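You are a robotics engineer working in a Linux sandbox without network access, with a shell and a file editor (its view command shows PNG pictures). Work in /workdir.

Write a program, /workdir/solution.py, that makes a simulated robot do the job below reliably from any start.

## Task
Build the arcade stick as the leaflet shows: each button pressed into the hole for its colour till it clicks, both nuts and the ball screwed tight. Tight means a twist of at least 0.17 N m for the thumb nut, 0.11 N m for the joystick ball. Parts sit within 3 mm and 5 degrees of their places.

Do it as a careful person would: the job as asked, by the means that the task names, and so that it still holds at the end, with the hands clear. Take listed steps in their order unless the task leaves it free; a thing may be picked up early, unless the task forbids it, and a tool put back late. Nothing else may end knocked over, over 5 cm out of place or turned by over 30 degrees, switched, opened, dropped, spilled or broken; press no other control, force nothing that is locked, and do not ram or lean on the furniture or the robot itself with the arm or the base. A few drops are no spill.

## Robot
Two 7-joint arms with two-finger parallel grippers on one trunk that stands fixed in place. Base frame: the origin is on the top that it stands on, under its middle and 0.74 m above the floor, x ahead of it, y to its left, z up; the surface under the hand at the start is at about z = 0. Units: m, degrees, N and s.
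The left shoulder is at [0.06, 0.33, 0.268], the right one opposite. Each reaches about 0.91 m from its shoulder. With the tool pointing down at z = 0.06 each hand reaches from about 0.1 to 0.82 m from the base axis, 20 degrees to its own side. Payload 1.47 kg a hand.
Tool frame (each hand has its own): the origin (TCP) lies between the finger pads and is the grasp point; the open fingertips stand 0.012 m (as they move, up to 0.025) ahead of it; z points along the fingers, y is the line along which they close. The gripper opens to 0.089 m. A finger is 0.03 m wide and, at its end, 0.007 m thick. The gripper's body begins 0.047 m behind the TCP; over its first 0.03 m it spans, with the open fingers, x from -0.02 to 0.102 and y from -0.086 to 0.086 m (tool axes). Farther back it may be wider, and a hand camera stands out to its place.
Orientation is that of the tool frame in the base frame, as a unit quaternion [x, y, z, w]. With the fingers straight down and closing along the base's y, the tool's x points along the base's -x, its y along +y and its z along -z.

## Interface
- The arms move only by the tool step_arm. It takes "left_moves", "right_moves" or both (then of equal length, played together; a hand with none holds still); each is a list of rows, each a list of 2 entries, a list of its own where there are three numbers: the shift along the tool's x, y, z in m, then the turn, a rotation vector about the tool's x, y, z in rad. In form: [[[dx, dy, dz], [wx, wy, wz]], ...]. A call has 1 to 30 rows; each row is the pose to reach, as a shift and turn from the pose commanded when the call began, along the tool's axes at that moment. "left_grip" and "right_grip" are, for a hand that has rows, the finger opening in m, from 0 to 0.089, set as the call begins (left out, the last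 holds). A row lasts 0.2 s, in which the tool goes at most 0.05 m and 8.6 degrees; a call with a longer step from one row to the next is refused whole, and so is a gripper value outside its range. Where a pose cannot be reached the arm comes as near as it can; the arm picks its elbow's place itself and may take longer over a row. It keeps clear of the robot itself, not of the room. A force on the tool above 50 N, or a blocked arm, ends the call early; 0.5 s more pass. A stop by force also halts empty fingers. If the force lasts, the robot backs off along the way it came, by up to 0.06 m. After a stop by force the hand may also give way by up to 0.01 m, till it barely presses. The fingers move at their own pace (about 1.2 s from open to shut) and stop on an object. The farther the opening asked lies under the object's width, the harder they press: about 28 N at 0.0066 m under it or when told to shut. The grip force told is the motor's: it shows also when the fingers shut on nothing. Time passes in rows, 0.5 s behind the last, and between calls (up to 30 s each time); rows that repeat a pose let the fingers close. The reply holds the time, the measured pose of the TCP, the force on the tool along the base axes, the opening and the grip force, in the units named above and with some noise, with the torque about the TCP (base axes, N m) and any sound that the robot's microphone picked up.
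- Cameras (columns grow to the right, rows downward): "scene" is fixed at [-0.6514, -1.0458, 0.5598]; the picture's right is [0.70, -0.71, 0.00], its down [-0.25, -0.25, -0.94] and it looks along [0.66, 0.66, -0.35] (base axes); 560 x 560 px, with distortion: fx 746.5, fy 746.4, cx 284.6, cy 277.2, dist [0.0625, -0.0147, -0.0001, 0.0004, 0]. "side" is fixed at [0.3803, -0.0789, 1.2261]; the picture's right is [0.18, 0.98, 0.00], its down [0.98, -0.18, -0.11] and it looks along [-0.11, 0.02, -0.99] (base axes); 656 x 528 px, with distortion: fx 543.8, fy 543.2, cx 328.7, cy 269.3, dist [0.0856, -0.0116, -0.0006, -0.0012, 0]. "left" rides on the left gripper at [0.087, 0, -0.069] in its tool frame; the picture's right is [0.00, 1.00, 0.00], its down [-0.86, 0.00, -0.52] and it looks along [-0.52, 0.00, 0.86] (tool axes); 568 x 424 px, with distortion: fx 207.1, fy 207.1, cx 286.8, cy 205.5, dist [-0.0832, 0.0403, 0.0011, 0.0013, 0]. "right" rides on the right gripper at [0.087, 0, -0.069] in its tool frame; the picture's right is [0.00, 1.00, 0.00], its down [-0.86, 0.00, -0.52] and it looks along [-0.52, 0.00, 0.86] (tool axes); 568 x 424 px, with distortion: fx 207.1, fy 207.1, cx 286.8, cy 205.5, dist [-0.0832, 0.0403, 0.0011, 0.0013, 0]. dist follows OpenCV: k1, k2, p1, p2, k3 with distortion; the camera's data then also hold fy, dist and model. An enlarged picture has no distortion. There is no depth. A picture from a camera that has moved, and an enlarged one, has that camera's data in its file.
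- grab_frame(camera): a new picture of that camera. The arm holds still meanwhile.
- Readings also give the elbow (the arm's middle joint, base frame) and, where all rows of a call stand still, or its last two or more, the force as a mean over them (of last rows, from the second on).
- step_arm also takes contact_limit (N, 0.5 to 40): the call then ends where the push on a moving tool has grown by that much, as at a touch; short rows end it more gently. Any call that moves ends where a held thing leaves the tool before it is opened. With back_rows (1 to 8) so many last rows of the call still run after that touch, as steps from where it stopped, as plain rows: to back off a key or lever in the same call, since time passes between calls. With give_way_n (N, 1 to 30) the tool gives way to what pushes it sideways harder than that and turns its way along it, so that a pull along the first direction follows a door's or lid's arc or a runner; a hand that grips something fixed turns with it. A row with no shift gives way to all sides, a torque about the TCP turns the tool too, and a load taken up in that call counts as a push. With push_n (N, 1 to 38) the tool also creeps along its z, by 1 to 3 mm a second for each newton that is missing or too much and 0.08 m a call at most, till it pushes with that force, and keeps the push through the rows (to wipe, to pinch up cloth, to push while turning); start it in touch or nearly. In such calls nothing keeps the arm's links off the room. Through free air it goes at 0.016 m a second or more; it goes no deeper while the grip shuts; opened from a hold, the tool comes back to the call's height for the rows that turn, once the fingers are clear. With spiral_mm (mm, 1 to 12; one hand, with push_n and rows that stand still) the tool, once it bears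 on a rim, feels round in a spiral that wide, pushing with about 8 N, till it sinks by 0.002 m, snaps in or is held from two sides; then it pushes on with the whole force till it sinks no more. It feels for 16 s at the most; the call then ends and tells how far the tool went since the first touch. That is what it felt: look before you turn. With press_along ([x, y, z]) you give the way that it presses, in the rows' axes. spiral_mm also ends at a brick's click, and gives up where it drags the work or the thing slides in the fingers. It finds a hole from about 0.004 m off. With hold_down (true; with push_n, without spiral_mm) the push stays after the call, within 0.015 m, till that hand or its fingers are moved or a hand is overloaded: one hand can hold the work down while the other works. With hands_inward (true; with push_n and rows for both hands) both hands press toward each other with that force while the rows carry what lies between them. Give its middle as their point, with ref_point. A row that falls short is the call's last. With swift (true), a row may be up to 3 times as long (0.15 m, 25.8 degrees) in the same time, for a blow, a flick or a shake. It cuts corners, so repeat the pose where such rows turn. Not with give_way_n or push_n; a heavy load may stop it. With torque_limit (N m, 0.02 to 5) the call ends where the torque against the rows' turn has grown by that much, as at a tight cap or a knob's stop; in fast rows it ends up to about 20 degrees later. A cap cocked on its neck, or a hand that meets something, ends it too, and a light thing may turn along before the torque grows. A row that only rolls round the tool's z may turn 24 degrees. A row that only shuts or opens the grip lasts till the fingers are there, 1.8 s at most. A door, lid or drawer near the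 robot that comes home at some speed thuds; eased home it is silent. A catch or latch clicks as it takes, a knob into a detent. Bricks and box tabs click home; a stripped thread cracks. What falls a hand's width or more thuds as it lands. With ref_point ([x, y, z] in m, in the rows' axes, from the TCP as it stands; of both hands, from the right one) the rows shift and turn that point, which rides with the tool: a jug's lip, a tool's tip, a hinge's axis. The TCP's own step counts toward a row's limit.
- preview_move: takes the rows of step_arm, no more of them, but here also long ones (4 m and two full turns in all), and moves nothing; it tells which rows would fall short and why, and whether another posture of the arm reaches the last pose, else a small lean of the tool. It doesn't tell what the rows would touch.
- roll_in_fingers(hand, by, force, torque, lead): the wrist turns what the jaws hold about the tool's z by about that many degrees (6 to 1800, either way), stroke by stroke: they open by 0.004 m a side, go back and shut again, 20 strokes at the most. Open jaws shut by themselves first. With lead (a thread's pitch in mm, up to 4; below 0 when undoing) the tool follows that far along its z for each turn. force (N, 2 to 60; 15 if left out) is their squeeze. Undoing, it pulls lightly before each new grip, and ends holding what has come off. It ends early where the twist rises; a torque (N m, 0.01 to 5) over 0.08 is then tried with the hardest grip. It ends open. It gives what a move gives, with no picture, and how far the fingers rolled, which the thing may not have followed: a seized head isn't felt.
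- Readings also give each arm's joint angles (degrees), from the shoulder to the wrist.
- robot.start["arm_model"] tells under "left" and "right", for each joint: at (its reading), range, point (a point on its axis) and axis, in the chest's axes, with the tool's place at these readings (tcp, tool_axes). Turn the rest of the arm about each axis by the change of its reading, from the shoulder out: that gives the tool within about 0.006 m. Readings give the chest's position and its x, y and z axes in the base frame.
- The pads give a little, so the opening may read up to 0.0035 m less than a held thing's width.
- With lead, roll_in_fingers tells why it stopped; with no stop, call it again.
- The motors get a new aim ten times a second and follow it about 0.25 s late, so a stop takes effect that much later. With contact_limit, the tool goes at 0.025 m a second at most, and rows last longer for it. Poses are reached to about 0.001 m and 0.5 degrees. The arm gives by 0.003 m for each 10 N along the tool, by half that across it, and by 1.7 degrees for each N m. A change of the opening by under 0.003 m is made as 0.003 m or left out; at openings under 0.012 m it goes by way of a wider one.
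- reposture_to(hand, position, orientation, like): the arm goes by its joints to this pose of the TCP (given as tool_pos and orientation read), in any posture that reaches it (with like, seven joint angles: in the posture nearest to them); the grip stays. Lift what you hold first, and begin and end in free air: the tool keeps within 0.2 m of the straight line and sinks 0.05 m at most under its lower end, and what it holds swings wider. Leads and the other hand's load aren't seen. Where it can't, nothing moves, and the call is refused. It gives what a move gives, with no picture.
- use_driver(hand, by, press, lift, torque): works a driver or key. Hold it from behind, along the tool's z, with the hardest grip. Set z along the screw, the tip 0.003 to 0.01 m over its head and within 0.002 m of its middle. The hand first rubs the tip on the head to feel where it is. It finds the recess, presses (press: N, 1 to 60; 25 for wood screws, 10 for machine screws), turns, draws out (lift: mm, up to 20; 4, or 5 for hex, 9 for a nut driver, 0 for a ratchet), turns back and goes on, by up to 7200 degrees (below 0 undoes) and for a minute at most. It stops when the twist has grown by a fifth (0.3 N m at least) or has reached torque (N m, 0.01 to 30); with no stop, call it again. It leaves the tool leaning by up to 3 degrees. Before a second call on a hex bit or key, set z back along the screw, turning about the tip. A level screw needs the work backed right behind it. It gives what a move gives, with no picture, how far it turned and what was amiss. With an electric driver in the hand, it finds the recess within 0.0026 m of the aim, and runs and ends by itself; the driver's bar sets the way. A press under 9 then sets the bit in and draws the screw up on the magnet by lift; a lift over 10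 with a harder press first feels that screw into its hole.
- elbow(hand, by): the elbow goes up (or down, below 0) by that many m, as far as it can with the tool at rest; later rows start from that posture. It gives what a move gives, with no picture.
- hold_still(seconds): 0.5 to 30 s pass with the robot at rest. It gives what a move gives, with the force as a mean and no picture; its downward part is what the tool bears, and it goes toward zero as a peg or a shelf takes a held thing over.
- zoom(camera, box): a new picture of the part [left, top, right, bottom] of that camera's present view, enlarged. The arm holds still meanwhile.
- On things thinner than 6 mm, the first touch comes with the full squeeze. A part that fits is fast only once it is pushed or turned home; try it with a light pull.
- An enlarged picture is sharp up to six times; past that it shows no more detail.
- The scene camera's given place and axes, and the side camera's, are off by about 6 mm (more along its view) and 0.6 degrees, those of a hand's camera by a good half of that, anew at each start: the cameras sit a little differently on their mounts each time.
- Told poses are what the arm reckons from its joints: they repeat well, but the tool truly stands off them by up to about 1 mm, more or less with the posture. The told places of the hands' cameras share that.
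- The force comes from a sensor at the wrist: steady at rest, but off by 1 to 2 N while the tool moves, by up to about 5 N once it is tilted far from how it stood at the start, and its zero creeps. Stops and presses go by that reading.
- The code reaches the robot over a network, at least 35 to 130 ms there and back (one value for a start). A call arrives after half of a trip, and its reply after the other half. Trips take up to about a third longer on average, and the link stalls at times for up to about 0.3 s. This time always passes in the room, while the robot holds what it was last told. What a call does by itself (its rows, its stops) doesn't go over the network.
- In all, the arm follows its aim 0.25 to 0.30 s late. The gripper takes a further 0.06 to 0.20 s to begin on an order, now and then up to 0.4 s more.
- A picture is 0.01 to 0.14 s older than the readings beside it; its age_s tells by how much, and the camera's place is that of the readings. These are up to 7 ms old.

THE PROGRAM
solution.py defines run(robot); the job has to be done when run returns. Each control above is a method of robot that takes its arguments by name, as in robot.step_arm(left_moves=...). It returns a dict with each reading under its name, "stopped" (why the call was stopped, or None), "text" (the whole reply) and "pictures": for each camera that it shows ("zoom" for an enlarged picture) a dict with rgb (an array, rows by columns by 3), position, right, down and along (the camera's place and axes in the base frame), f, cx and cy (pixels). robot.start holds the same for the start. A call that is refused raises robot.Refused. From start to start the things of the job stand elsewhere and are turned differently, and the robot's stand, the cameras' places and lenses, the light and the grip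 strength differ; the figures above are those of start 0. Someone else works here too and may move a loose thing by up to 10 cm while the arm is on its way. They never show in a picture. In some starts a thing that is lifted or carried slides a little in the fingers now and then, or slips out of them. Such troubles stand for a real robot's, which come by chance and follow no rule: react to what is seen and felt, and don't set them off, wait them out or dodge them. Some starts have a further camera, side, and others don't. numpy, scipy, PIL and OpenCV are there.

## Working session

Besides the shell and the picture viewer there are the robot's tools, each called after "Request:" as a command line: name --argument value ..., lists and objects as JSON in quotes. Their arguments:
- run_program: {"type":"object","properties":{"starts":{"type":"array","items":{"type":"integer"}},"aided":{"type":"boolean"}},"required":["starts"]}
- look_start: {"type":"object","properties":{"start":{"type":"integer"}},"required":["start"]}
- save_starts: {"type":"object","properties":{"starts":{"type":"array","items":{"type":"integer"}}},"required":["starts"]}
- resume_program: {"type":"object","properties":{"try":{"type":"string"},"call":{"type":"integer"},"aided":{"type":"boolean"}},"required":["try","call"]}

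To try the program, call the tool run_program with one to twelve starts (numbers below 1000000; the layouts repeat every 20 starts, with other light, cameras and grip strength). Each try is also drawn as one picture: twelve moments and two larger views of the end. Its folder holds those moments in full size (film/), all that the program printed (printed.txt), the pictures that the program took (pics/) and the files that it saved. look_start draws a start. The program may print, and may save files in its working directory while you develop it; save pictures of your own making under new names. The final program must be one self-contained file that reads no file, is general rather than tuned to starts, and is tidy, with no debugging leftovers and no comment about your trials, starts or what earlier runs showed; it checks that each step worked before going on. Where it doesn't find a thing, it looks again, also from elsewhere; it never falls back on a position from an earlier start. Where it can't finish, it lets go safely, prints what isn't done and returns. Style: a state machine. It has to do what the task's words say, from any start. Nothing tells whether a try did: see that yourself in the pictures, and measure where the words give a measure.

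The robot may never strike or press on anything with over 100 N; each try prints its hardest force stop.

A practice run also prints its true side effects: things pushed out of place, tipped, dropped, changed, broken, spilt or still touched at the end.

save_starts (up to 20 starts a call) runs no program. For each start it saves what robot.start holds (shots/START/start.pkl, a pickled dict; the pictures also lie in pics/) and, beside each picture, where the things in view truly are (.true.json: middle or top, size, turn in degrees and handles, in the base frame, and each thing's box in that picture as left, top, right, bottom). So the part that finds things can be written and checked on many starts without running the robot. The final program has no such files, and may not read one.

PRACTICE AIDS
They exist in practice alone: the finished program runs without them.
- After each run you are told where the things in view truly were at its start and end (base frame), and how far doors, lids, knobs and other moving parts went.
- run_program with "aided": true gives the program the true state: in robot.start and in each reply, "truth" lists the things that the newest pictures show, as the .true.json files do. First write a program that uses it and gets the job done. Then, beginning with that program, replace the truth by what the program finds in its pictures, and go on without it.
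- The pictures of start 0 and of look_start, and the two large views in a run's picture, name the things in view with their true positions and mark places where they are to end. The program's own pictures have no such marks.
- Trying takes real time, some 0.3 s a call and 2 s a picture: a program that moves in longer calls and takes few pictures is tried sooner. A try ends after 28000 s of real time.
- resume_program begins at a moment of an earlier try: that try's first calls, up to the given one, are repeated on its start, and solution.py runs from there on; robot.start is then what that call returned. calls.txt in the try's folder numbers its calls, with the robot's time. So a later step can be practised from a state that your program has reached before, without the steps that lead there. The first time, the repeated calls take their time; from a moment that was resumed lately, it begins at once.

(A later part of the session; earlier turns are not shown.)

View /workdir/my/a.png

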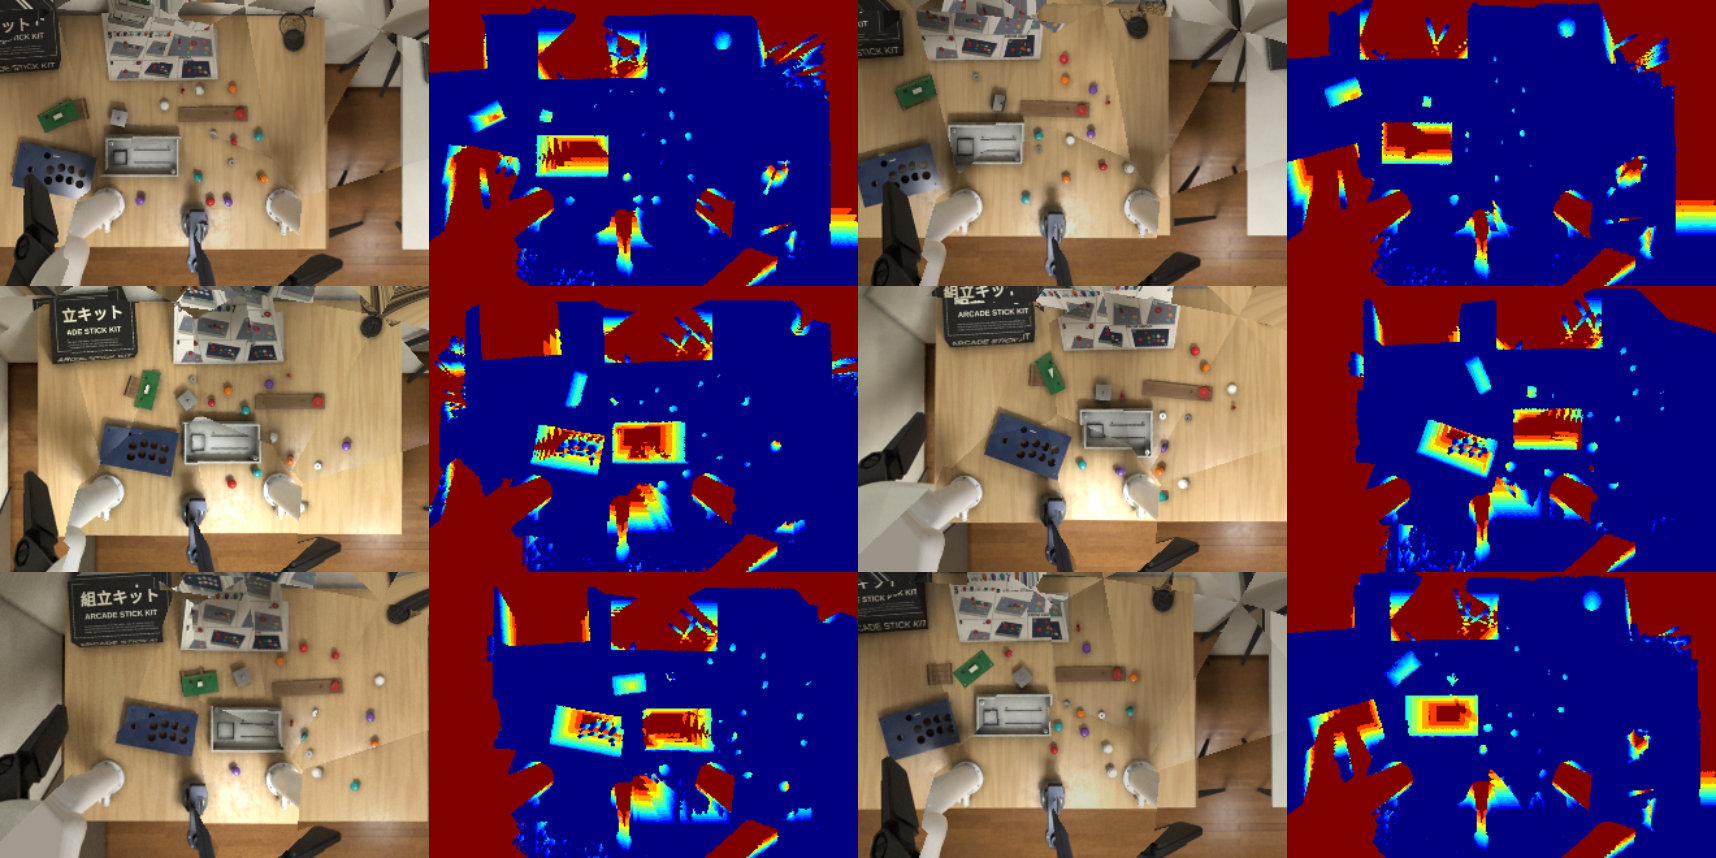

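```bash
cd /workdir; cat src/s1_geom.py src/s2_models.py
```

```text
"""Builds the arcade stick that the leaflet shows, with two arms and their hand cameras."""
from dataclasses import dataclass

import cv2
import numpy as np
from scipy.optimize import least_squares
from scipy.spatial.transform import Rotation

MM = 0.001
UP = np.array([0.0, 0.0, 1.0])


# ---------------------------------------------------------------- geometry

def rotation(vector):
    return cv2.Rodrigues(np.array(vector, float))[0]


def rotation_vector(matrix):
    return Rotation.from_matrix(matrix).as_rotvec()


def about_z(degrees):
    return rotation([0, 0, np.radians(degrees)])


def wrap(degrees, period=360.0):
    return (degrees + period / 2) % period - period / 2


def heading(vector):
    return np.degrees(np.arctan2(vector[1], vector[0]))


def unit(vector):
    return vector / np.maximum(np.linalg.norm(vector, axis=-1, keepdims=True), 1e-12)


def gap(a, b):
    """Distance between two points as seen from above."""
    return float(np.hypot(a[0] - b[0], a[1] - b[1]))


class Pose:
    """A place p and a rotation R; pose @ pose composes, pose(points) maps points."""

    def __init__(self, p=(0, 0, 0), R=None):
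        self.p = np.array(p, float)
        self.R = np.eye(3) if R is None else np.array(R, float)

    def __matmul__(self, other):
        return Pose(self(other.p), self.R @ other.R)

    def __call__(self, points):
        return np.asarray(points, float) @ self.R.T + self.p

    def inverse(self):
        return Pose(-self.R.T @ self.p, self.R.T)

    def nudged(self, twist):
        """Shifted and turned along its own axes."""
        return self @ Pose(twist[:3], rotation(twist[3:]))

    def shifted(self, shift):
        return Pose(self.p + shift, self.R)

    def raised(self, height):
        return self.shifted(UP * height)

    @property
    def yaw(self):
        return heading(self.R[:, 0])

    @property
    def tilt(self):
        return np.degrees(np.arccos(np.clip(self.R[2, 2], -1, 1)))


def flat(x, y, z=0.0, yaw=0.0):
    return Pose([x, y, z], about_z(yaw))


# ---------------------------------------------------------------- solids and their outlines

@dataclass
class Edges:
    """Points on the outline of a model, with tangents and directions that lead out of it."""
    points: np.ndarray
    tangents: np.ndarray
    outward: np.ndarray
    contrast: object = None
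    valid: np.ndarray = None

    def where(self, keep):
        self.valid = keep if self.valid is None else self.valid & keep
        return self

    def shown_by(self, contrast):
        self.contrast = contrast
        return self


class Prism:
    """An upright solid, or hole, between the heights z0 and z1."""
    z0 = z1 = 0.0

    def rim(self):
        raise NotImplementedError

    def span(self, start, direction):
        raise NotImplementedError

    def limbs(self, eye):
        """The points of its rim that the eye sees farthest to the right and to the left."""
        raise NotImplementedError

    def hit(self, start, direction, near=-np.inf, far=np.inf):
        """Whether the lines start + t * direction meet it for t between near and far."""
        direction = np.where(np.abs(direction) < 1e-9, 1e-9, direction)
        a, b = (self.z0 - start[..., 2]) / direction[..., 2], (self.z1 - start[..., 2]) / direction[..., 2]
        enter, leave = self.span(start, direction)
        enter = np.maximum(np.maximum(enter, np.minimum(a, b)), near)
        return enter < np.minimum(np.minimum(leave, np.maximum(a, b)), far)

    def ring(self, z, hole=False):
        xy, normal = self.rim()
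        points = np.column_stack([xy, np.broadcast_to(z, len(xy))])
        outward = np.column_stack([normal, np.zeros(len(xy))]) * (-1 if hole else 1)
        return Edges(points, np.cross(UP, outward), outward)

    def outline(self, eye, hole=False):
        """Its silhouette from an eye above: the foot of walls that face the eye, else their top."""
        xy, normal = self.rim()
        facing = np.sum(normal * (eye[:2] - xy), axis=1) * (-1 if hole else 1) > 0
        edges = self.ring(np.where(facing, self.z0, self.z1), hole)
        if hole:
            ray = eye - edges.points
            for z in (self.z0, self.z1):
                crossing = edges.points + ray * ((z - edges.points[:, 2]) / ray[:, 2])[:, None]
                edges.where(self.covers(crossing, 0.01 * MM))
        return edges

    def flanks(self, eye):
        """The two upright sides of its silhouette."""
        count = int(np.clip((self.z1 - self.z0) / (2 * MM), 1, 10))
        xy = np.repeat(self.limbs(eye), count, axis=0)
        points = np.column_stack([xy, np.tile(self.z0 + (self.z1 - self.z0) * (np.arange(count) + 0.5) / count, 2)])
        outward = unit(np.cross(points - eye, UP)) * np.repeat([1, -1], count)[:, None]
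        return Edges(points, np.tile(UP, (2 * count, 1)), outward).where(np.full(2 * count, ~self.covers(eye, 3 * MM)))


class Box(Prism):
    def __init__(self, x, y, length, width, z0, z1, count=12):
        self.centre, self.half = np.array([x, y]), np.array([length, width]) / 2
        self.z0, self.z1, self.count = z0, z1, count

    def covers(self, points, margin=0.0):
        return np.all(np.abs(points[..., :2] - self.centre) < self.half + margin, axis=-1)

    def rim(self):
        counts = self.count if isinstance(self.count, tuple) else (self.count, self.count)
        xy, normal = [], []
        for side in np.array([[0, 1], [0, -1], [1, 0], [-1, 0]], float):
            n = counts[0 if side[0] == 0 else 1]
            along = ((np.arange(n) + 0.5) / n * 2 - 1) * 0.94
            xy.append(self.centre + (side + np.outer(along, side[::-1])) * self.half)
            normal.append(np.tile(side, (n, 1)))
        return np.concatenate(xy), np.concatenate(normal)

    def span(self, start, direction):
        a = (self.centre - self.half - start[..., :2]) / direction[..., :2]
        b = (self.centre + self.half - start[..., :2]) / direction[..., :2]
        return np.minimum(a, b).max(axis=-1), np.maximum(a, b).min(axis=-1)

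    def limbs(self, eye):
        corners = self.centre + self.half * np.array([[1, 1], [1, -1], [-1, 1], [-1, -1]])
        bearing = wrap(heading((corners - eye[:2]).T) - heading(self.centre - eye[:2]))
        return corners[[np.argmin(bearing), np.argmax(bearing)]]


class Cylinder(Prism):
    def __init__(self, x, y, diameter, z0, z1, count=32):
        self.centre, self.radius = np.array([x, y]), diameter / 2
        self.z0, self.z1, self.count = z0, z1, count

    def covers(self, points, margin=0.0):
        return np.linalg.norm(points[..., :2] - self.centre, axis=-1) < self.radius + margin

    def rim(self):
        angle = (np.arange(self.count) + 0.5) * 2 * np.pi / self.count
        normal = np.column_stack([np.cos(angle), np.sin(angle)])
        return self.centre + self.radius * normal, normal

    def span(self, start, direction):
        offset, d = start[..., :2] - self.centre, direction[..., :2]
        a = np.sum(d * d, axis=-1)
        middle = -np.sum(offset * d, axis=-1) / a
        square = middle ** 2 - (np.sum(offset * offset, axis=-1) - self.radius ** 2) / a
        half = np.sqrt(np.abs(square)) * np.sign(square)
        return middle - half, middle + half

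    def limbs(self, eye):
        to_eye = eye[:2] - self.centre
        angle = np.arctan2(*to_eye[::-1]) + np.array([1, -1]) * np.arccos(min(1, self.radius / np.linalg.norm(to_eye)))
        return self.centre + self.radius * np.column_stack([np.cos(angle), np.sin(angle)])


def hidden(points, eye, solids):
    result = np.zeros(points.shape[:-1], bool)
    for solid in solids:
        result |= solid.hit(points, eye - points, 1e-3, 1.0)
    return result


def silhouette(solids, eye, contrast):
    """The joint outline of upright solids."""
    groups = []
    for solid in solids:
        for edges in (solid.outline(eye), solid.flanks(eye)):
            for other in solids:
                if other is not solid:
                    for lead in (0.0, 0.5 * MM):
                        beside = edges.points + edges.outward * lead
                        edges.where(~other.hit(beside, eye - beside))
            groups.append(edges.shown_by(contrast))
    return groups


# ---------------------------------------------------------------- the gripper and its camera

OPEN = 0.089
FINGER_WIDTH = 32 * MM
FINGER_THICKNESS = 7 * MM
CAMERA_IN_TOOL = Pose([0.087, 0, -0.069], np.array([[0, 1, 0], [-0.8565, 0, -0.5161], [-0.5161, 0, 0.8565]]).T)


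def fingertips(opening):
    """How far the fingertips stand ahead of the TCP: they swing on links 55 mm long."""
    return np.sqrt(0.055 ** 2 - (opening / 2 - 0.009) ** 2) - 0.030


def gripper_solids(opening):
    """What may hide things from the hand's own camera, in the tool frame."""
    tip = fingertips(opening)
    solids = [Box(0, 0, 0.078, 0.112, -0.2, -0.041)]
    for side in (1, -1):
        solids.append(Box(0, side * (opening / 2 + 4.7 * MM), FINGER_WIDTH + 3 * MM, 9 * MM, -0.05, tip + 1.2 * MM))
        solids.append(Box(0, side * (opening / 2 + 9 * MM), 20 * MM, 14 * MM, -0.05, tip - 5 * MM))
        solids.append(Box(0, side * (opening / 2 + 22 * MM), 30 * MM, 48 * MM, -0.08, tip - 35 * MM))
    return solids


class View:
    """One picture of a hand camera. mount is the camera's measured offset from its told pose."""

    def __init__(self, picture, opening, mount=np.zeros(6), gains=np.ones(3)):
        self.raw = np.asarray(picture["rgb"], np.float32)
        self.rgb = self.raw * np.float32(gains)
        self.size = np.array(self.raw.shape[1::-1])
        axes = np.array([picture["right"], picture["down"], picture["along"]], float).T
        self.told = Pose(picture["position"], Rotation.from_matrix(axes).as_matrix())
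        self.pose = self.told.nudged(mount)
        self.tool = self.told @ CAMERA_IN_TOOL.inverse()
        self.focal = np.array([picture["f"], picture.get("fy", picture["f"])], float)
        self.centre = np.array([picture["cx"], picture["cy"]], float)
        self.dist = np.array(picture.get("dist", np.zeros(5)), float)
        self.opening = opening

    def pixels(self, local):
        """Pixels of points that are given in the camera's frame."""
        depth = np.maximum(local[..., 2], 1e-4)
        x, y = local[..., 0] / depth, local[..., 1] / depth
        if self.dist.any():
            k1, k2, p1, p2, k3 = self.dist
            r2 = np.minimum(x * x + y * y, 6.0)
            k = 1 + r2 * (k1 + r2 * (k2 + r2 * k3))
            x, y = (x * k + 2 * p1 * x * y + p2 * (r2 + 2 * x * x), y * k + p1 * (r2 + 2 * y * y) + 2 * p2 * x * y)
        return np.stack([x, y], axis=-1) * self.focal + self.centre

    def project(self, points):
        return self.pixels(self.pose.inverse()(points))

    def on_plane(self, pixels, z):
        """Where the rays through these pixels meet the level plane at height z."""
        pixels = np.asarray(pixels, float)
        xy = (pixels.reshape(-1, 1, 2) - self.centre) / self.focal
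        if self.dist.any():
            xy = cv2.undistortPoints(xy, np.eye(3), self.dist)
        rays = np.column_stack([xy[:, 0], np.ones(len(xy))]) @ self.pose.R.T
        points = self.pose.p + rays * ((z - self.pose.p[2]) / np.minimum(rays[:, 2], -1e-3))[:, None]
        return points.reshape(pixels.shape[:-1] + (3,))

    def sees(self, points, margin=2.0):
        """Whether points lie within the picture and clear of the gripper."""
        pixels = self.project(points)
        inside = np.all((pixels > margin) & (pixels < self.size - 1 - margin), axis=-1)
        to_tool = self.tool.inverse()
        return inside & ~hidden(to_tool(points), to_tool(self.pose.p), gripper_solids(self.opening))

    def colours(self, pixels):
        pixels = np.asarray(pixels, np.float32)
        grid = pixels.reshape(len(pixels), -1, 2)
        found = cv2.remap(self.rgb, grid[..., 0], grid[..., 1], cv2.INTER_LINEAR, borderMode=cv2.BORDER_REPLICATE)
        return found.reshape(pixels.shape[:-1] + (3,))


# ---------------------------------------------------------------- fitting a model to pictures

@dataclass
class Match:
    """Model points of one view and the picture edges that they belong to."""
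    view: View
    points: np.ndarray
    pixels: np.ndarray
    normals: np.ndarray
    scale: np.ndarray
    found: np.ndarray
    index: np.ndarray

    def errors(self, camera_from_model):
        now = self.view.pixels(camera_from_model(self.points))
        return np.sum((now - self.pixels) * self.normals, axis=1)


def match_edges(view, pose, groups, reach, blockers=()):
    """Looks across each outline point, up to reach metres either way, for the edge in the picture."""
    parts, first = [], 0
    for edges in groups:
        points = pose(edges.points)
        keep = view.sees(points) & (True if edges.valid is None else edges.valid)
        for frame, solids in blockers:
            into = frame.inverse()
            keep &= ~hidden(into(points), into(view.pose.p), solids)
        index = np.flatnonzero(keep)
        first += len(points)
        if not len(index):
            continue
        points = points[index]
        pixels = view.project(points)
        along = unit(view.project(points + edges.tangents[index] @ pose.R.T * 1e-4) - pixels)
        normals = along[:, ::-1] * [1, -1]
        out = np.sum((view.project(points + edges.outward[index] @ pose.R.T * 1e-4) - pixels) * normals, axis=1)
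        normals *= np.where(out < 0, -1, 1)[:, None]
        scale = view.focal[0] / view.pose.inverse()(points)[:, 2]
        half = int(np.clip(reach * np.median(scale), 2, 80))
        steps = np.arange(-half - 4, half + 5.0)
        line = pixels[:, None] + steps[None, :, None] * normals[:, None]
        profile = sum(view.colours(line + along[:, None] * shift) for shift in (-2, -1, 0, 1, 2)) / 5
        level = edges.contrast(profile)
        drop = (level[:, 2:-6] + level[:, 3:-5] - level[:, 5:-3] - level[:, 6:-2]) / 2
        if drop.ndim == 3:
            drop = np.linalg.norm(drop, axis=-1)
        best = np.argmax(drop * np.exp(-0.5 * (steps[4:-4] / (half + 1)) ** 2), axis=1)
        rows = np.arange(len(best))[:, None]
        around = profile[rows, best[:, None] + np.arange(1, 8)]
        change = around[:, :2].mean(axis=1) - around[:, -2:].mean(axis=1)
        slope = np.maximum(np.einsum("nkc,nc->nk", around[:, :-1] - around[:, 1:], change), 0)
        slope = np.maximum(slope - 0.25 * slope.max(axis=1, keepdims=True), 0) + 1e-6
        offset = steps[4:-4][best] + slope @ np.arange(-2.5, 3) / slope.sum(axis=1)
        found = drop[rows[:, 0], best] > 1.0
        parts.append((edges.points[index], pixels + offset[:, None] * normals, normals, scale, found,
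                      index + first - len(edges.points)))
    if not parts:
        return Match(view, np.zeros((0, 3)), np.zeros((0, 2)), np.zeros((0, 2)), np.zeros(0), np.zeros(0, bool),
                     np.zeros(0, int))
    return Match(view, *(np.concatenate(column) for column in zip(*parts)))


def solve(errors, start, sigma, noise):
    """Robust Gauss-Newton for the parameters whose sigma, the prior's width round zero, is not 0."""
    x, free = np.array(start, float), np.flatnonzero(sigma)
    for _ in range(4):
        e = errors(x)
        jacobian = np.column_stack([(errors(x + np.eye(len(x))[i] * 1e-5) - e) / 1e-5 for i in free])
        weight = 1 / (1 + (e / noise) ** 2) ** 1.5 / noise ** 2
        prior = 1 / sigma[free] ** 2
        normal = jacobian.T @ (jacobian * weight[:, None]) + np.diag(prior)
        x[free] -= np.linalg.solve(normal, jacobian.T @ (weight * e) + prior * x[free])
    return x


def freedom(shift=(10, 10, 0), turn=(0, 0, 10)):
    """How far a pose may be off along and about its own axes, in mm and degrees."""
    return np.concatenate([np.array(shift) * MM, np.radians(turn)])


@dataclass
class Fit:
    pose: Pose
    support: float
    count: int
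    mount: np.ndarray = None


def fit_model(model, guess, views, sigma, reach=4 * MM, blockers=(), mount=None):
    """Moves the model till its outline lies on the edges in the views; support is the share that does.

    Given a first guess of mount, the offset of the camera on its mount, that is fitted too."""
    calibrate = mount is not None
    sigma = np.concatenate([sigma, freedom((6, 6, 6), (0.7, 0.7, 0.7)) * calibrate])
    x = np.concatenate([np.zeros(6), mount if calibrate else np.zeros(6)])
    reaches = [reach * 0.6 ** k for k in range(12) if reach * 0.6 ** k > 0.7 * MM] + [0.7 * MM] * 2

    def cameras(x):
        return [view.told.nudged(x[6:]) if calibrate else view.pose for view in views]

    def errors(x, found_only=True):
        pose = guess.nudged(x[:6])
        each = [m.errors(camera.inverse() @ pose) for m, camera in zip(matches, cameras(x))]
        return np.concatenate([e[m.found] if found_only else np.where(m.found, e, np.inf) for e, m in zip(each, matches)])

    for reach in reaches:
        pose = guess.nudged(x[:6])
        for view, camera in zip(views, cameras(x)):
            view.pose = camera
        matches = [match_edges(view, pose, model(pose.inverse()(view.pose.p)), reach, blockers) for view in views]
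        if sum(m.found.sum() for m in matches) < 8:
            return Fit(guess, 0.0, 0)
        scale = np.concatenate([m.scale[m.found] for m in matches])
        x = solve(errors, x, sigma, np.maximum(0.4 * reach * scale, 0.7))
    scale = np.concatenate([m.scale for m in matches])
    close = np.abs(errors(x, False)) < np.maximum(0.35 * MM * scale, 1.0)
    return Fit(guess.nudged(x[:6]), float(close.mean()), int(close.sum()), x[6:])


# ---------------------------------------------------------------- what tells a part from its background
# Each contrast is higher on the part, and scaled so that a step of 1 is the weakest true edge.

TABLE_RGB = np.array([160.0, 132.0, 92.0])
HUES = {"wood": (0.17, 0.01), "grey": (0.02, 0.005), "orange": (0.44, -0.025), "red": (0.40, -0.18),
        "teal": (-0.24, 0.14), "green": (-0.04, 0.20), "navy": (-0.15, -0.03), "purple": (-0.08, -0.15)}


def chroma(rgb):
    """Warmth and greenness, which don't change with shade."""
    return rgb @ np.float32([[1, -0.5], [0, 1], [-1, -0.5]]) / (rgb.sum(axis=-1, keepdims=True) + 12)


def hue_masks(rgb):
    nearest = np.argmin(np.linalg.norm(chroma(rgb)[..., None, :] - np.float32(list(HUES.values())), axis=-1), axis=-1)
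    return {name: nearest == k for k, name in enumerate(HUES)}


def tinted(name):
    return lambda rgb: -np.linalg.norm(chroma(rgb) - HUES[name], axis=-1) / 0.04


def grey(rgb):
    return -chroma(rgb)[..., 0] / 0.02


def bright(rgb):
    return np.log(rgb.mean(axis=-1) + 8) / 0.06


def dark(rgb):
    return -bright(rgb)


def darkest(rgb):
    """Like dark, but blind to the edges of shadows next to a black part."""
    level = dark(rgb)
    return np.maximum(level, level.max(axis=-1, keepdims=True) - 8)


def any_change(rgb):
    """For edges that may go either way."""
    return np.concatenate([chroma(rgb) / 0.02, bright(rgb)[..., None]], axis=-1)


# ---------------------------------------------------------------- the kit
# The case and the panel share their axes: x runs from the joystick to the buttons, y toward START.

def box(x, y, length, width, z0, z1, count=12):
    return Box(*np.array([x, y, length, width, z0, z1]) * MM, count)


def cylinder(x, y, diameter, z0, z1, count=32):
    return Cylinder(*np.array([x, y, diameter, z0, z1]) * MM, count)


SHAFT_AT = (-85, -8)
STUDS_AT = [(-122, 62), (122, -62)]
START_AT = (-35, 52)
BUTTONS_AT = [(-15, 5), (23, 20), (61, 20), (99, 14), (-15, -35), (23, -20), (61, -20), (99, -26)]
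FLOOR_Z, RAIL_Z, RIM_Z, PANEL_Z, STUD_Z = 8, 11, 46, 50, 60

CASE = box(0, 0, 280, 160, 0, RIM_Z, (30, 16))
CASE_INSIDE = box(0, 0, 268, 148, FLOOR_Z, RIM_Z, (30, 16))
POSTS = [cylinder(*at, 16, FLOOR_Z, RIM_Z) for at in STUDS_AT]
RAILS = [box(40, y, 140.6, 4.7, FLOOR_Z, RAIL_Z, (20, 1)) for y in (18.5, -29.5)]
POCKET = box(*SHAFT_AT, 61.4, 61.4, FLOOR_Z, 17, 10)
POCKET_INSIDE = box(*SHAFT_AT, 55, 55, FLOOR_Z, 17, 10)


def over_the_rim(edges, eye):
    """Keeps the edges inside the case that its walls don't hide."""
    ray = eye - edges.points
    crossing = edges.points + ray * ((CASE.z1 - edges.points[:, 2]) / ray[:, 2])[:, None]
    return edges.where(CASE_INSIDE.covers(crossing, -2 * MM) & ~hidden(edges.points, eye, POSTS))


def case_model(eye):
    rim = CASE.ring(CASE.z1)
    rim.where(np.sum(rim.outward * (eye - rim.points), axis=1) < 0)
    black = [POCKET.outline(eye), POCKET_INSIDE.outline(eye, True)] + [rail.outline(eye) for rail in RAILS]
    return ([rim.shown_by(grey), CASE_INSIDE.ring(CASE.z1, True).shown_by(bright)]
            + [over_the_rim(edges, eye).shown_by(darkest) for edges in black])


PLATE = box(0, 0, 280, 160, -4, 0, (30, 18))
HOLES = {at: cylinder(*at, size, -4, 0, int(size)) for size, places in
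         ((30.2, BUTTONS_AT), (24, [START_AT]), (22, [SHAFT_AT]), (7.5, STUDS_AT)) for at in places}


def panel_model(eye):
    """The panel's frame lies in its upper face."""
    return [edges.shown_by(tinted("navy"))
            for edges in [PLATE.outline(eye)] + [hole.outline(eye, True) for hole in HOLES.values()]]


CARD = box(0, 0, 144, 76, 0, 1.6, (24, 14))
CARD_HOLES = [cylinder(x, 28, 6, 0, 1.6, 16) for x in (-62, 62)]
BLOCK = box(0, 0, 32, 16, 1.6, 13.6, (8, 4))


def board_model(eye):
    green = tinted("green")
    card = [CARD.outline(eye)] + [hole.outline(eye, True) for hole in CARD_HOLES]
    return ([edges.where(~hidden(edges.points, eye, [BLOCK])).shown_by(green) for edges in card]
            + [BLOCK.outline(eye).shown_by(lambda rgb: -green(rgb))])


BODY = box(0, 0, 54, 54, 0, 36.5, 14)
SHAFT = [cylinder(0, 0, 9, 36.5, 69), cylinder(0, 0, 6, 69, 78)]


def joystick_model(eye):
    """A black box with a thin metal top."""
    top = BODY.ring(BODY.z1)
    front = np.sum(top.outward * (eye - top.points), axis=1) > 0
    return [top.where(~front & ~hidden(top.points, eye, SHAFT)).shown_by(any_change),
            BODY.ring(BODY.z1 - 1.5 * MM).where(front).shown_by(bright),
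            BODY.ring(BODY.z0).where(front).shown_by(darkest), BODY.flanks(eye).shown_by(darkest),
            SHAFT[0].flanks(eye).shown_by(any_change)]


def round_model(solids, contrast, bore=None):
    """The outline of a turned part, with the mouth of its bore."""
    def model(eye):
        mouth = [] if bore is None else [bore.ring(bore.z1, True).shown_by(any_change)]
        return silhouette(solids, eye, contrast) + mouth
    return model


def button_solids(size):
    """The body, the flange and the cap of a button for a hole of that size."""
    return [cylinder(0, 0, size - 0.6, 5.2, 21), cylinder(0, 0, size + 3, 21, 24.4), cylinder(0, 0, size - 5.2, 24.4, 30)]


def button_model(size, hue):
    solids = button_solids(size)

    def model(eye):
        facing = np.sum(solids[2].rim()[1] * eye[:2], axis=1) > 0
        rims = [solid.ring(solid.z1).where(facing).shown_by(any_change) for solid in solids[1:]]
        return silhouette(solids, eye, tinted(hue)) + rims
    return model


NUT = cylinder(0, 0, 24.7, 0, 13, 50)
NUT_BORE = cylinder(0, 0, 6.6, 0, 13, 16)
SLEEVE = cylinder(0, 0, 14, 0, 30, 24)
SLEEVE_BORE = cylinder(0, 0, 10, 0, 30, 16)
WASHER = cylinder(0, 0, 38, 0, 2.5, 48)
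WASHER_BORE = cylinder(0, 0, 15, 0, 2.5, 24)
BALL_RADIUS = 17.35 * MM
BALL_CENTRE = UP * 16 * MM


def nut_model(eye):
    """Only its top shows: its sides mirror the table."""
    return [NUT.ring(NUT.z1).shown_by(any_change), NUT_BORE.ring(NUT.z1, True).shown_by(any_change)]


def ball_model(eye):
    toward = unit(eye - BALL_CENTRE)
    across = unit(np.cross(toward, [0.6, 0.8, 0.01]))
    angle = np.arange(48)[:, None] * 2 * np.pi / 48
    outward = np.cos(angle) * across + np.sin(angle) * np.cross(toward, across)
    sine = BALL_RADIUS / np.linalg.norm(eye - BALL_CENTRE)
    points = BALL_CENTRE + BALL_RADIUS * (sine * toward + np.sqrt(1 - sine ** 2) * outward)
    return [Edges(points, np.cross(toward, outward), outward, tinted("red"), points[:, 2] > 1 * MM)]
```

```bash
cd /workdir; cat src/s3_arm.py src/s4_see.py
```

```text
# ---------------------------------------------------------------- kinematics

TOOL_DOWN = np.diag([-1.0, 1.0, -1.0])


def tool_at(p, yaw, lean=0.0):
    """The tool pointing down with its camera looking toward yaw; lean tips the wrist that way, camera on top."""
    return Pose(p, about_z(yaw) @ rotation([0, np.radians(lean), 0]) @ TOOL_DOWN)


def tool_yaw(tool):
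    return heading(tool.R[:, 1]) - 90


class Chain:
    """The kinematics of one arm. Angles are in degrees."""

    def __init__(self, model, chest):
        self.zero = np.array(model["at"], float)
        self.limits = np.array(model["range"], float)
        self.points = chest(model["point"])
        self.axes = unit(np.array(model["axis"], float)) @ chest.R.T
        self.tool = chest @ Pose(model["tcp"], Rotation.from_matrix(np.array(model["tool_axes"]).T).as_matrix())
        self.shoulder = self.points[1]

    def forward(self, q):
        """The tool's pose, and a point on each joint's axis and the axis."""
        R, p = np.eye(3), np.zeros(3)
        points, axes = np.empty((7, 3)), np.empty((7, 3))
        for i, angle in enumerate(np.radians(q - self.zero)):
            points[i], axes[i] = R @ self.points[i] + p, R @ self.axes[i]
            R = R @ rotation(self.axes[i] * angle)
            p = points[i] - R @ self.points[i]
        return Pose(p, R) @ self.tool, points, axes

    def follow(self, target, q, free=np.ones(7), rounds=30):
        """The posture next to q that reaches target by the free joints, or None."""
        q = np.array(q, float)
        for _ in range(rounds):
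            tool, points, axes = self.forward(q)
            error = np.concatenate([target.p - tool.p, 0.3 * cv2.Rodrigues(target.R @ tool.R.T)[0][:, 0]])
            size = np.linalg.norm(error)
            if size < 0.8 * MM:
                return q
            jacobian = np.vstack([np.cross(axes, tool.p - points).T, 0.3 * axes.T]) * free
            step = jacobian.T @ np.linalg.solve(jacobian @ jacobian.T + 1e-4 * np.eye(6), error * min(1, 0.1 / size))
            q += np.degrees(step)
        return None

    def margin(self, q):
        return float(np.minimum(q - self.limits[:, 0], self.limits[:, 1] - q).min())

    def upright(self, target, swing=0.0):
        """The posture with the elbow up, or swung by that angle of the third joint, that reaches target."""
        wrist = target.p - 0.2 * target.R[:, 2] - self.shoulder
        q = np.array([heading(wrist) * self.axes[0, 2], 0, swing, 120, 0, 60, 0.0])
        q[0] += (wrap(heading(wrist) - heading(self.forward(q)[1][5] - self.shoulder))) * self.axes[0, 2]
        tool, _, axes = self.forward(q)
        q[6] = wrap(tool_yaw(target) - tool_yaw(tool)) * np.sign(axes[6, 2])
        q = self.follow(target, q, np.array([1, 1, 0, 1, 1, 1, 1]))
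        return None if q is None else np.concatenate([q[:6], [wrap(q[6])]])


def between(a, b, share):
    return Pose(a.p + (b.p - a.p) * share, a.R @ rotation(rotation_vector(a.R.T @ b.R) * share))


def difference(a, b):
    """The distance and the angle between two poses."""
    return np.linalg.norm(a.p - b.p), np.degrees(np.linalg.norm(rotation_vector(a.R.T @ b.R)))


# ---------------------------------------------------------------- one arm and its camera

class Trouble(Exception):
    """Something did not go as meant; the step has to be taken up again."""


ROW_SECONDS = 0.2


class Arm:
    """Moves one arm and keeps track of the pose that it was last told, its aim."""

    def __init__(self, robot, name):
        self.robot, self.name, self.reply = robot, name, robot.start
        chest = Pose(robot.start["chest position"], np.array(robot.start["chest axes"]).T)
        self.chain = Chain(robot.start["arm_model"][name], chest)
        self.base = self.chain.shoulder * [1, 1, 0]
        self.aim = self.tool
        self.mount = np.zeros(6)
        self.gains = np.ones(3)
        self.lens = View(robot.start["pictures"][name], OPEN)

    def reading(self, key):
        return np.array(self.reply[f"{self.name}_{key}"], float)

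    @property
    def tool(self):
        return Pose(self.reading("tool_pos"), Rotation.from_quat(self.reading("orientation")).as_matrix())

    @property
    def width(self):
        return float(self.reading("width"))

    def call(self, control, **arguments):
        try:
            reply = getattr(self.robot, control)(**arguments)
        except self.robot.Refused as refusal:
            raise Trouble(f"{control} was refused: {refusal}")
        if f"{self.name}_tool_pos" in reply:
            self.reply = reply
        return reply

    def rows(self, poses):
        steps = [self.aim.inverse() @ pose for pose in poses]
        return {f"{self.name}_moves": [[step.p.tolist(), rotation_vector(step.R).tolist()] for step in steps]}

    def play(self, poses, grip=None, **options):
        """One call of rows; tells whether the tool went all the way."""
        if grip is not None:
            options[f"{self.name}_grip"] = float(np.clip(grip, 0, OPEN))
        reply = self.call("step_arm", **self.rows(poses), **options)
        distance, angle = difference(self.tool, poses[-1])
        arrived = not reply["stopped"] and "push_n" not in options and distance < 4 * MM and angle < 3
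        self.aim = poses[-1] if arrived else self.tool
        return arrived

    def line(self, target, speed=0.15, **options):
        """Goes straight toward target; tells whether it got there."""
        start = self.aim
        distance, angle = difference(start, target)
        count = max(1, int(np.ceil(max(distance / (speed * ROW_SECONDS), angle / 8))))
        poses = [between(start, target, (k + 1) / count) for k in range(count)] + [target]
        return all(self.play(poses[k:k + 21], **options) for k in range(0, len(poses), 21))

    def move(self, target, speed=0.15, **options):
        if not self.line(target, speed, **options):
            raise Trouble(f"the {self.name} hand was stopped short: {self.reply['stopped'] or 'out of reach'}")

    def grip(self, opening):
        self.play([self.aim] * 3, opening)

    def reposture(self, target, posture):
        reply = self.call("reposture_to", hand=self.name, position=target.p.tolist(),
                          orientation=Rotation.from_matrix(target.R).as_quat().tolist(), like=posture.tolist())
        distance, angle = difference(self.tool, target)
        if reply["stopped"] or distance > 4 * MM or angle > 3:
            self.aim = self.tool
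            raise Trouble(f"the {self.name} arm did not get to its place: {reply['stopped']}")
        self.aim = target

    def polar(self, azimuth, radius, z, turn=0.0, lean=0.0):
        """A pose round the arm's own base; with no turn the camera is outboard."""
        return tool_at(self.base + about_z(azimuth)[:, 0] * radius + UP * z, azimuth + 180 + turn, lean)

    def look(self):
        return View(self.call("grab_frame", camera=self.name)["pictures"][self.name], self.width, self.mount, self.gains)

    def zoom(self, points, margin):
        """An enlarged picture that takes in these points and a margin round them."""
        local = (self.tool @ CAMERA_IN_TOOL).nudged(self.mount).inverse()(np.reshape(points, (-1, 3)))
        pixels, size = self.lens.pixels(local), self.lens.size
        spare = (margin * self.lens.focal[0] / np.maximum(local[:, 2], 0.02))[:, None]
        low, high = (pixels - spare).min(axis=0), (pixels + spare).max(axis=0)
        extent = size * np.clip(((high - low) / size).max(), 1 / 6, 0.95)
        corner = np.clip((low + high - extent) / 2, 0, size - extent)
        reply = self.call("zoom", camera=self.name, box=[int(v) for v in (*corner, *(corner + extent))])
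        return View(reply["pictures"]["zoom"], self.width, self.mount, self.gains)


# ---------------------------------------------------------------- finding things in pictures

class Grid:
    """Square cells on the table; rows run along y and columns along x."""

    def __init__(self, low, high, step):
        self.low, self.step = np.array(low[:2], float), step
        self.xy = np.stack(np.meshgrid(*(np.arange(a, b, step) for a, b in zip(low[:2], high[:2]))), axis=-1)

    def points(self, z=0.0):
        return np.dstack([self.xy, np.full(self.xy.shape[:2], z)])

    def place(self, column, row):
        return self.low + np.array([column, row]) * self.step

    def picture(self, view, z):
        """What the view shows of the level plane at height z, and which cells it sees."""
        points = self.points(z)
        return view.colours(view.project(points)), view.sees(points)

    def read(self, image, points):
        cell = np.round((points[..., :2] - self.low) / self.step).astype(int)
        return image[np.clip(cell[..., 1], 0, len(image) - 1), np.clip(cell[..., 0], 0, image.shape[1] - 1)]


def disc(radius):
    return cv2.getStructuringElement(cv2.MORPH_ELLIPSE, (2 * int(radius) + 1,) * 2)


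def find_case(view, near=None):
    """The empty case, by the black rails and pocket on its floor."""
    centre, reach = (view.pose.p, 0.42) if near is None else (near.p, 0.17)
    grid = Grid(centre - reach, centre + reach, 2 * MM)
    rgb, seen = grid.picture(view, 11 * MM)
    lines = cv2.morphologyEx(np.log(rgb.mean(axis=-1) + 8), cv2.MORPH_BLACKHAT, disc(4))
    lines = cv2.GaussianBlur(np.minimum(lines, 0.6) * seen, (0, 0), 1.2)
    cells = Grid((-0.124, -0.124), (0.125, 0.125), grid.step).points()
    best = (-1.0, None)
    for yaw in np.arange(0, 360, 3) if near is None else near.yaw + np.arange(-3, 4, 1.5):
        local = cells @ about_z(yaw)
        black = POCKET.covers(local) & ~POCKET_INSIDE.covers(local) | RAILS[0].covers(local) | RAILS[1].covers(local)
        floor = np.float32(CASE_INSIDE.covers(local, -14 * MM))
        pattern = cv2.GaussianBlur(np.float32(black), (0, 0), 1.2)
        pattern = (pattern - np.average(pattern, weights=floor)) * floor
        energy = cv2.matchTemplate(lines ** 2, floor, cv2.TM_CCORR) + 5
        score = cv2.matchTemplate(lines, pattern / np.linalg.norm(pattern), cv2.TM_CCORR) / np.sqrt(energy)
        _, top, _, cell = cv2.minMaxLoc(score)
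        if top > best[0]:
            best = (top, flat(*grid.place(*cell) - cells[0, 0, :2], 0, yaw))
    fit = fit_model(case_model, best[1], [view], freedom((6, 6, 10), (0, 0, 4)))
    return fit.pose if fit.support > 0.75 and fit.count > 150 else None


def measure_mount(views, near):
    """The camera's offset on its mount and the case's pose, from views of the case from all sides."""
    seen = [(view, find_case(view, near)) for view in views]
    seen = [(view, pose) for view, pose in seen if pose is not None]
    if len(seen) < 4:
        raise Trouble("the case is not seen from enough sides")
    equations = np.concatenate([np.hstack([-view.told.R, np.eye(3)[:, :2]]) for view, _ in seen])
    x = np.linalg.lstsq(equations, np.concatenate([pose.p for _, pose in seen]), rcond=None)[0]
    fit = fit_model(case_model, flat(*x[3:], 0, seen[0][1].yaw), [view for view, _ in seen],
                    freedom((5, 5, 0), (0, 0, 3)), 2.5 * MM, mount=np.concatenate([x[:3], np.zeros(3)]))
    if fit.support < 0.7:
        raise Trouble("the views of the case don't agree")
    return fit.mount, fit.pose


def table_gains(view, case):
    """The gains that give the table round the case its standard colour."""
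    grid = Grid(case.p - [0.15, 0.35, 0], case.p + [0.2, 0.35, 0], 5 * MM)
    rgb, seen = grid.picture(view, 0.0)
    r, g, b = rgb[seen].T
    return TABLE_RGB / np.median(rgb[seen][(r > g) & (g > b) & (b < 0.75 * r) & (r > 60)], axis=0)


def patches(view, hue, z, radius=0.45):
    """The outlines, as rectangles (pose, length, width), of what has this hue in the plane at height z."""
    grid = Grid(view.pose.p - radius, view.pose.p + radius, 2 * MM)
    rgb, seen = grid.picture(view, z)
    mask = cv2.morphologyEx(np.uint8(hue_masks(rgb)[hue] & seen), cv2.MORPH_OPEN, disc(2))
    found = []
    for outline in cv2.findContours(mask, cv2.RETR_EXTERNAL, cv2.CHAIN_APPROX_SIMPLE)[0]:
        centre, (a, b), angle = cv2.minAreaRect(outline)
        found.append((flat(*grid.place(*centre), z, angle + 90 * (b > a)), max(a, b) * grid.step, min(a, b) * grid.step))
    return found


def best_fit(model, guesses, views, sigma, reach):
    return max((fit_model(model, guess, views, sigma, reach) for guess in guesses), key=lambda fit: fit.count,
               default=Fit(Pose(), 0.0, 0))


def either_way(pose):
    return [pose, pose @ flat(0, 0, 0, 180)]


def find_panel(view):
    guesses = [guess for pose, length, width in patches(view, "navy", 28 * MM)
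               if 0.25 < length < 0.31 and 0.14 < width < 0.18 for guess in either_way(pose)]
    return best_fit(panel_model, guesses, [view], freedom((8, 8, 5), (0, 0, 5)), 8 * MM)


def find_board(view):
    guesses = [guess for pose, length, width in patches(view, "green", 8 * MM)
               if 0.125 < length < 0.165 and 0.06 < width < 0.09 for guess in either_way(pose)]
    return best_fit(board_model, guesses, [view], freedom((8, 8, 8), (8, 8, 5)), 8 * MM)
```

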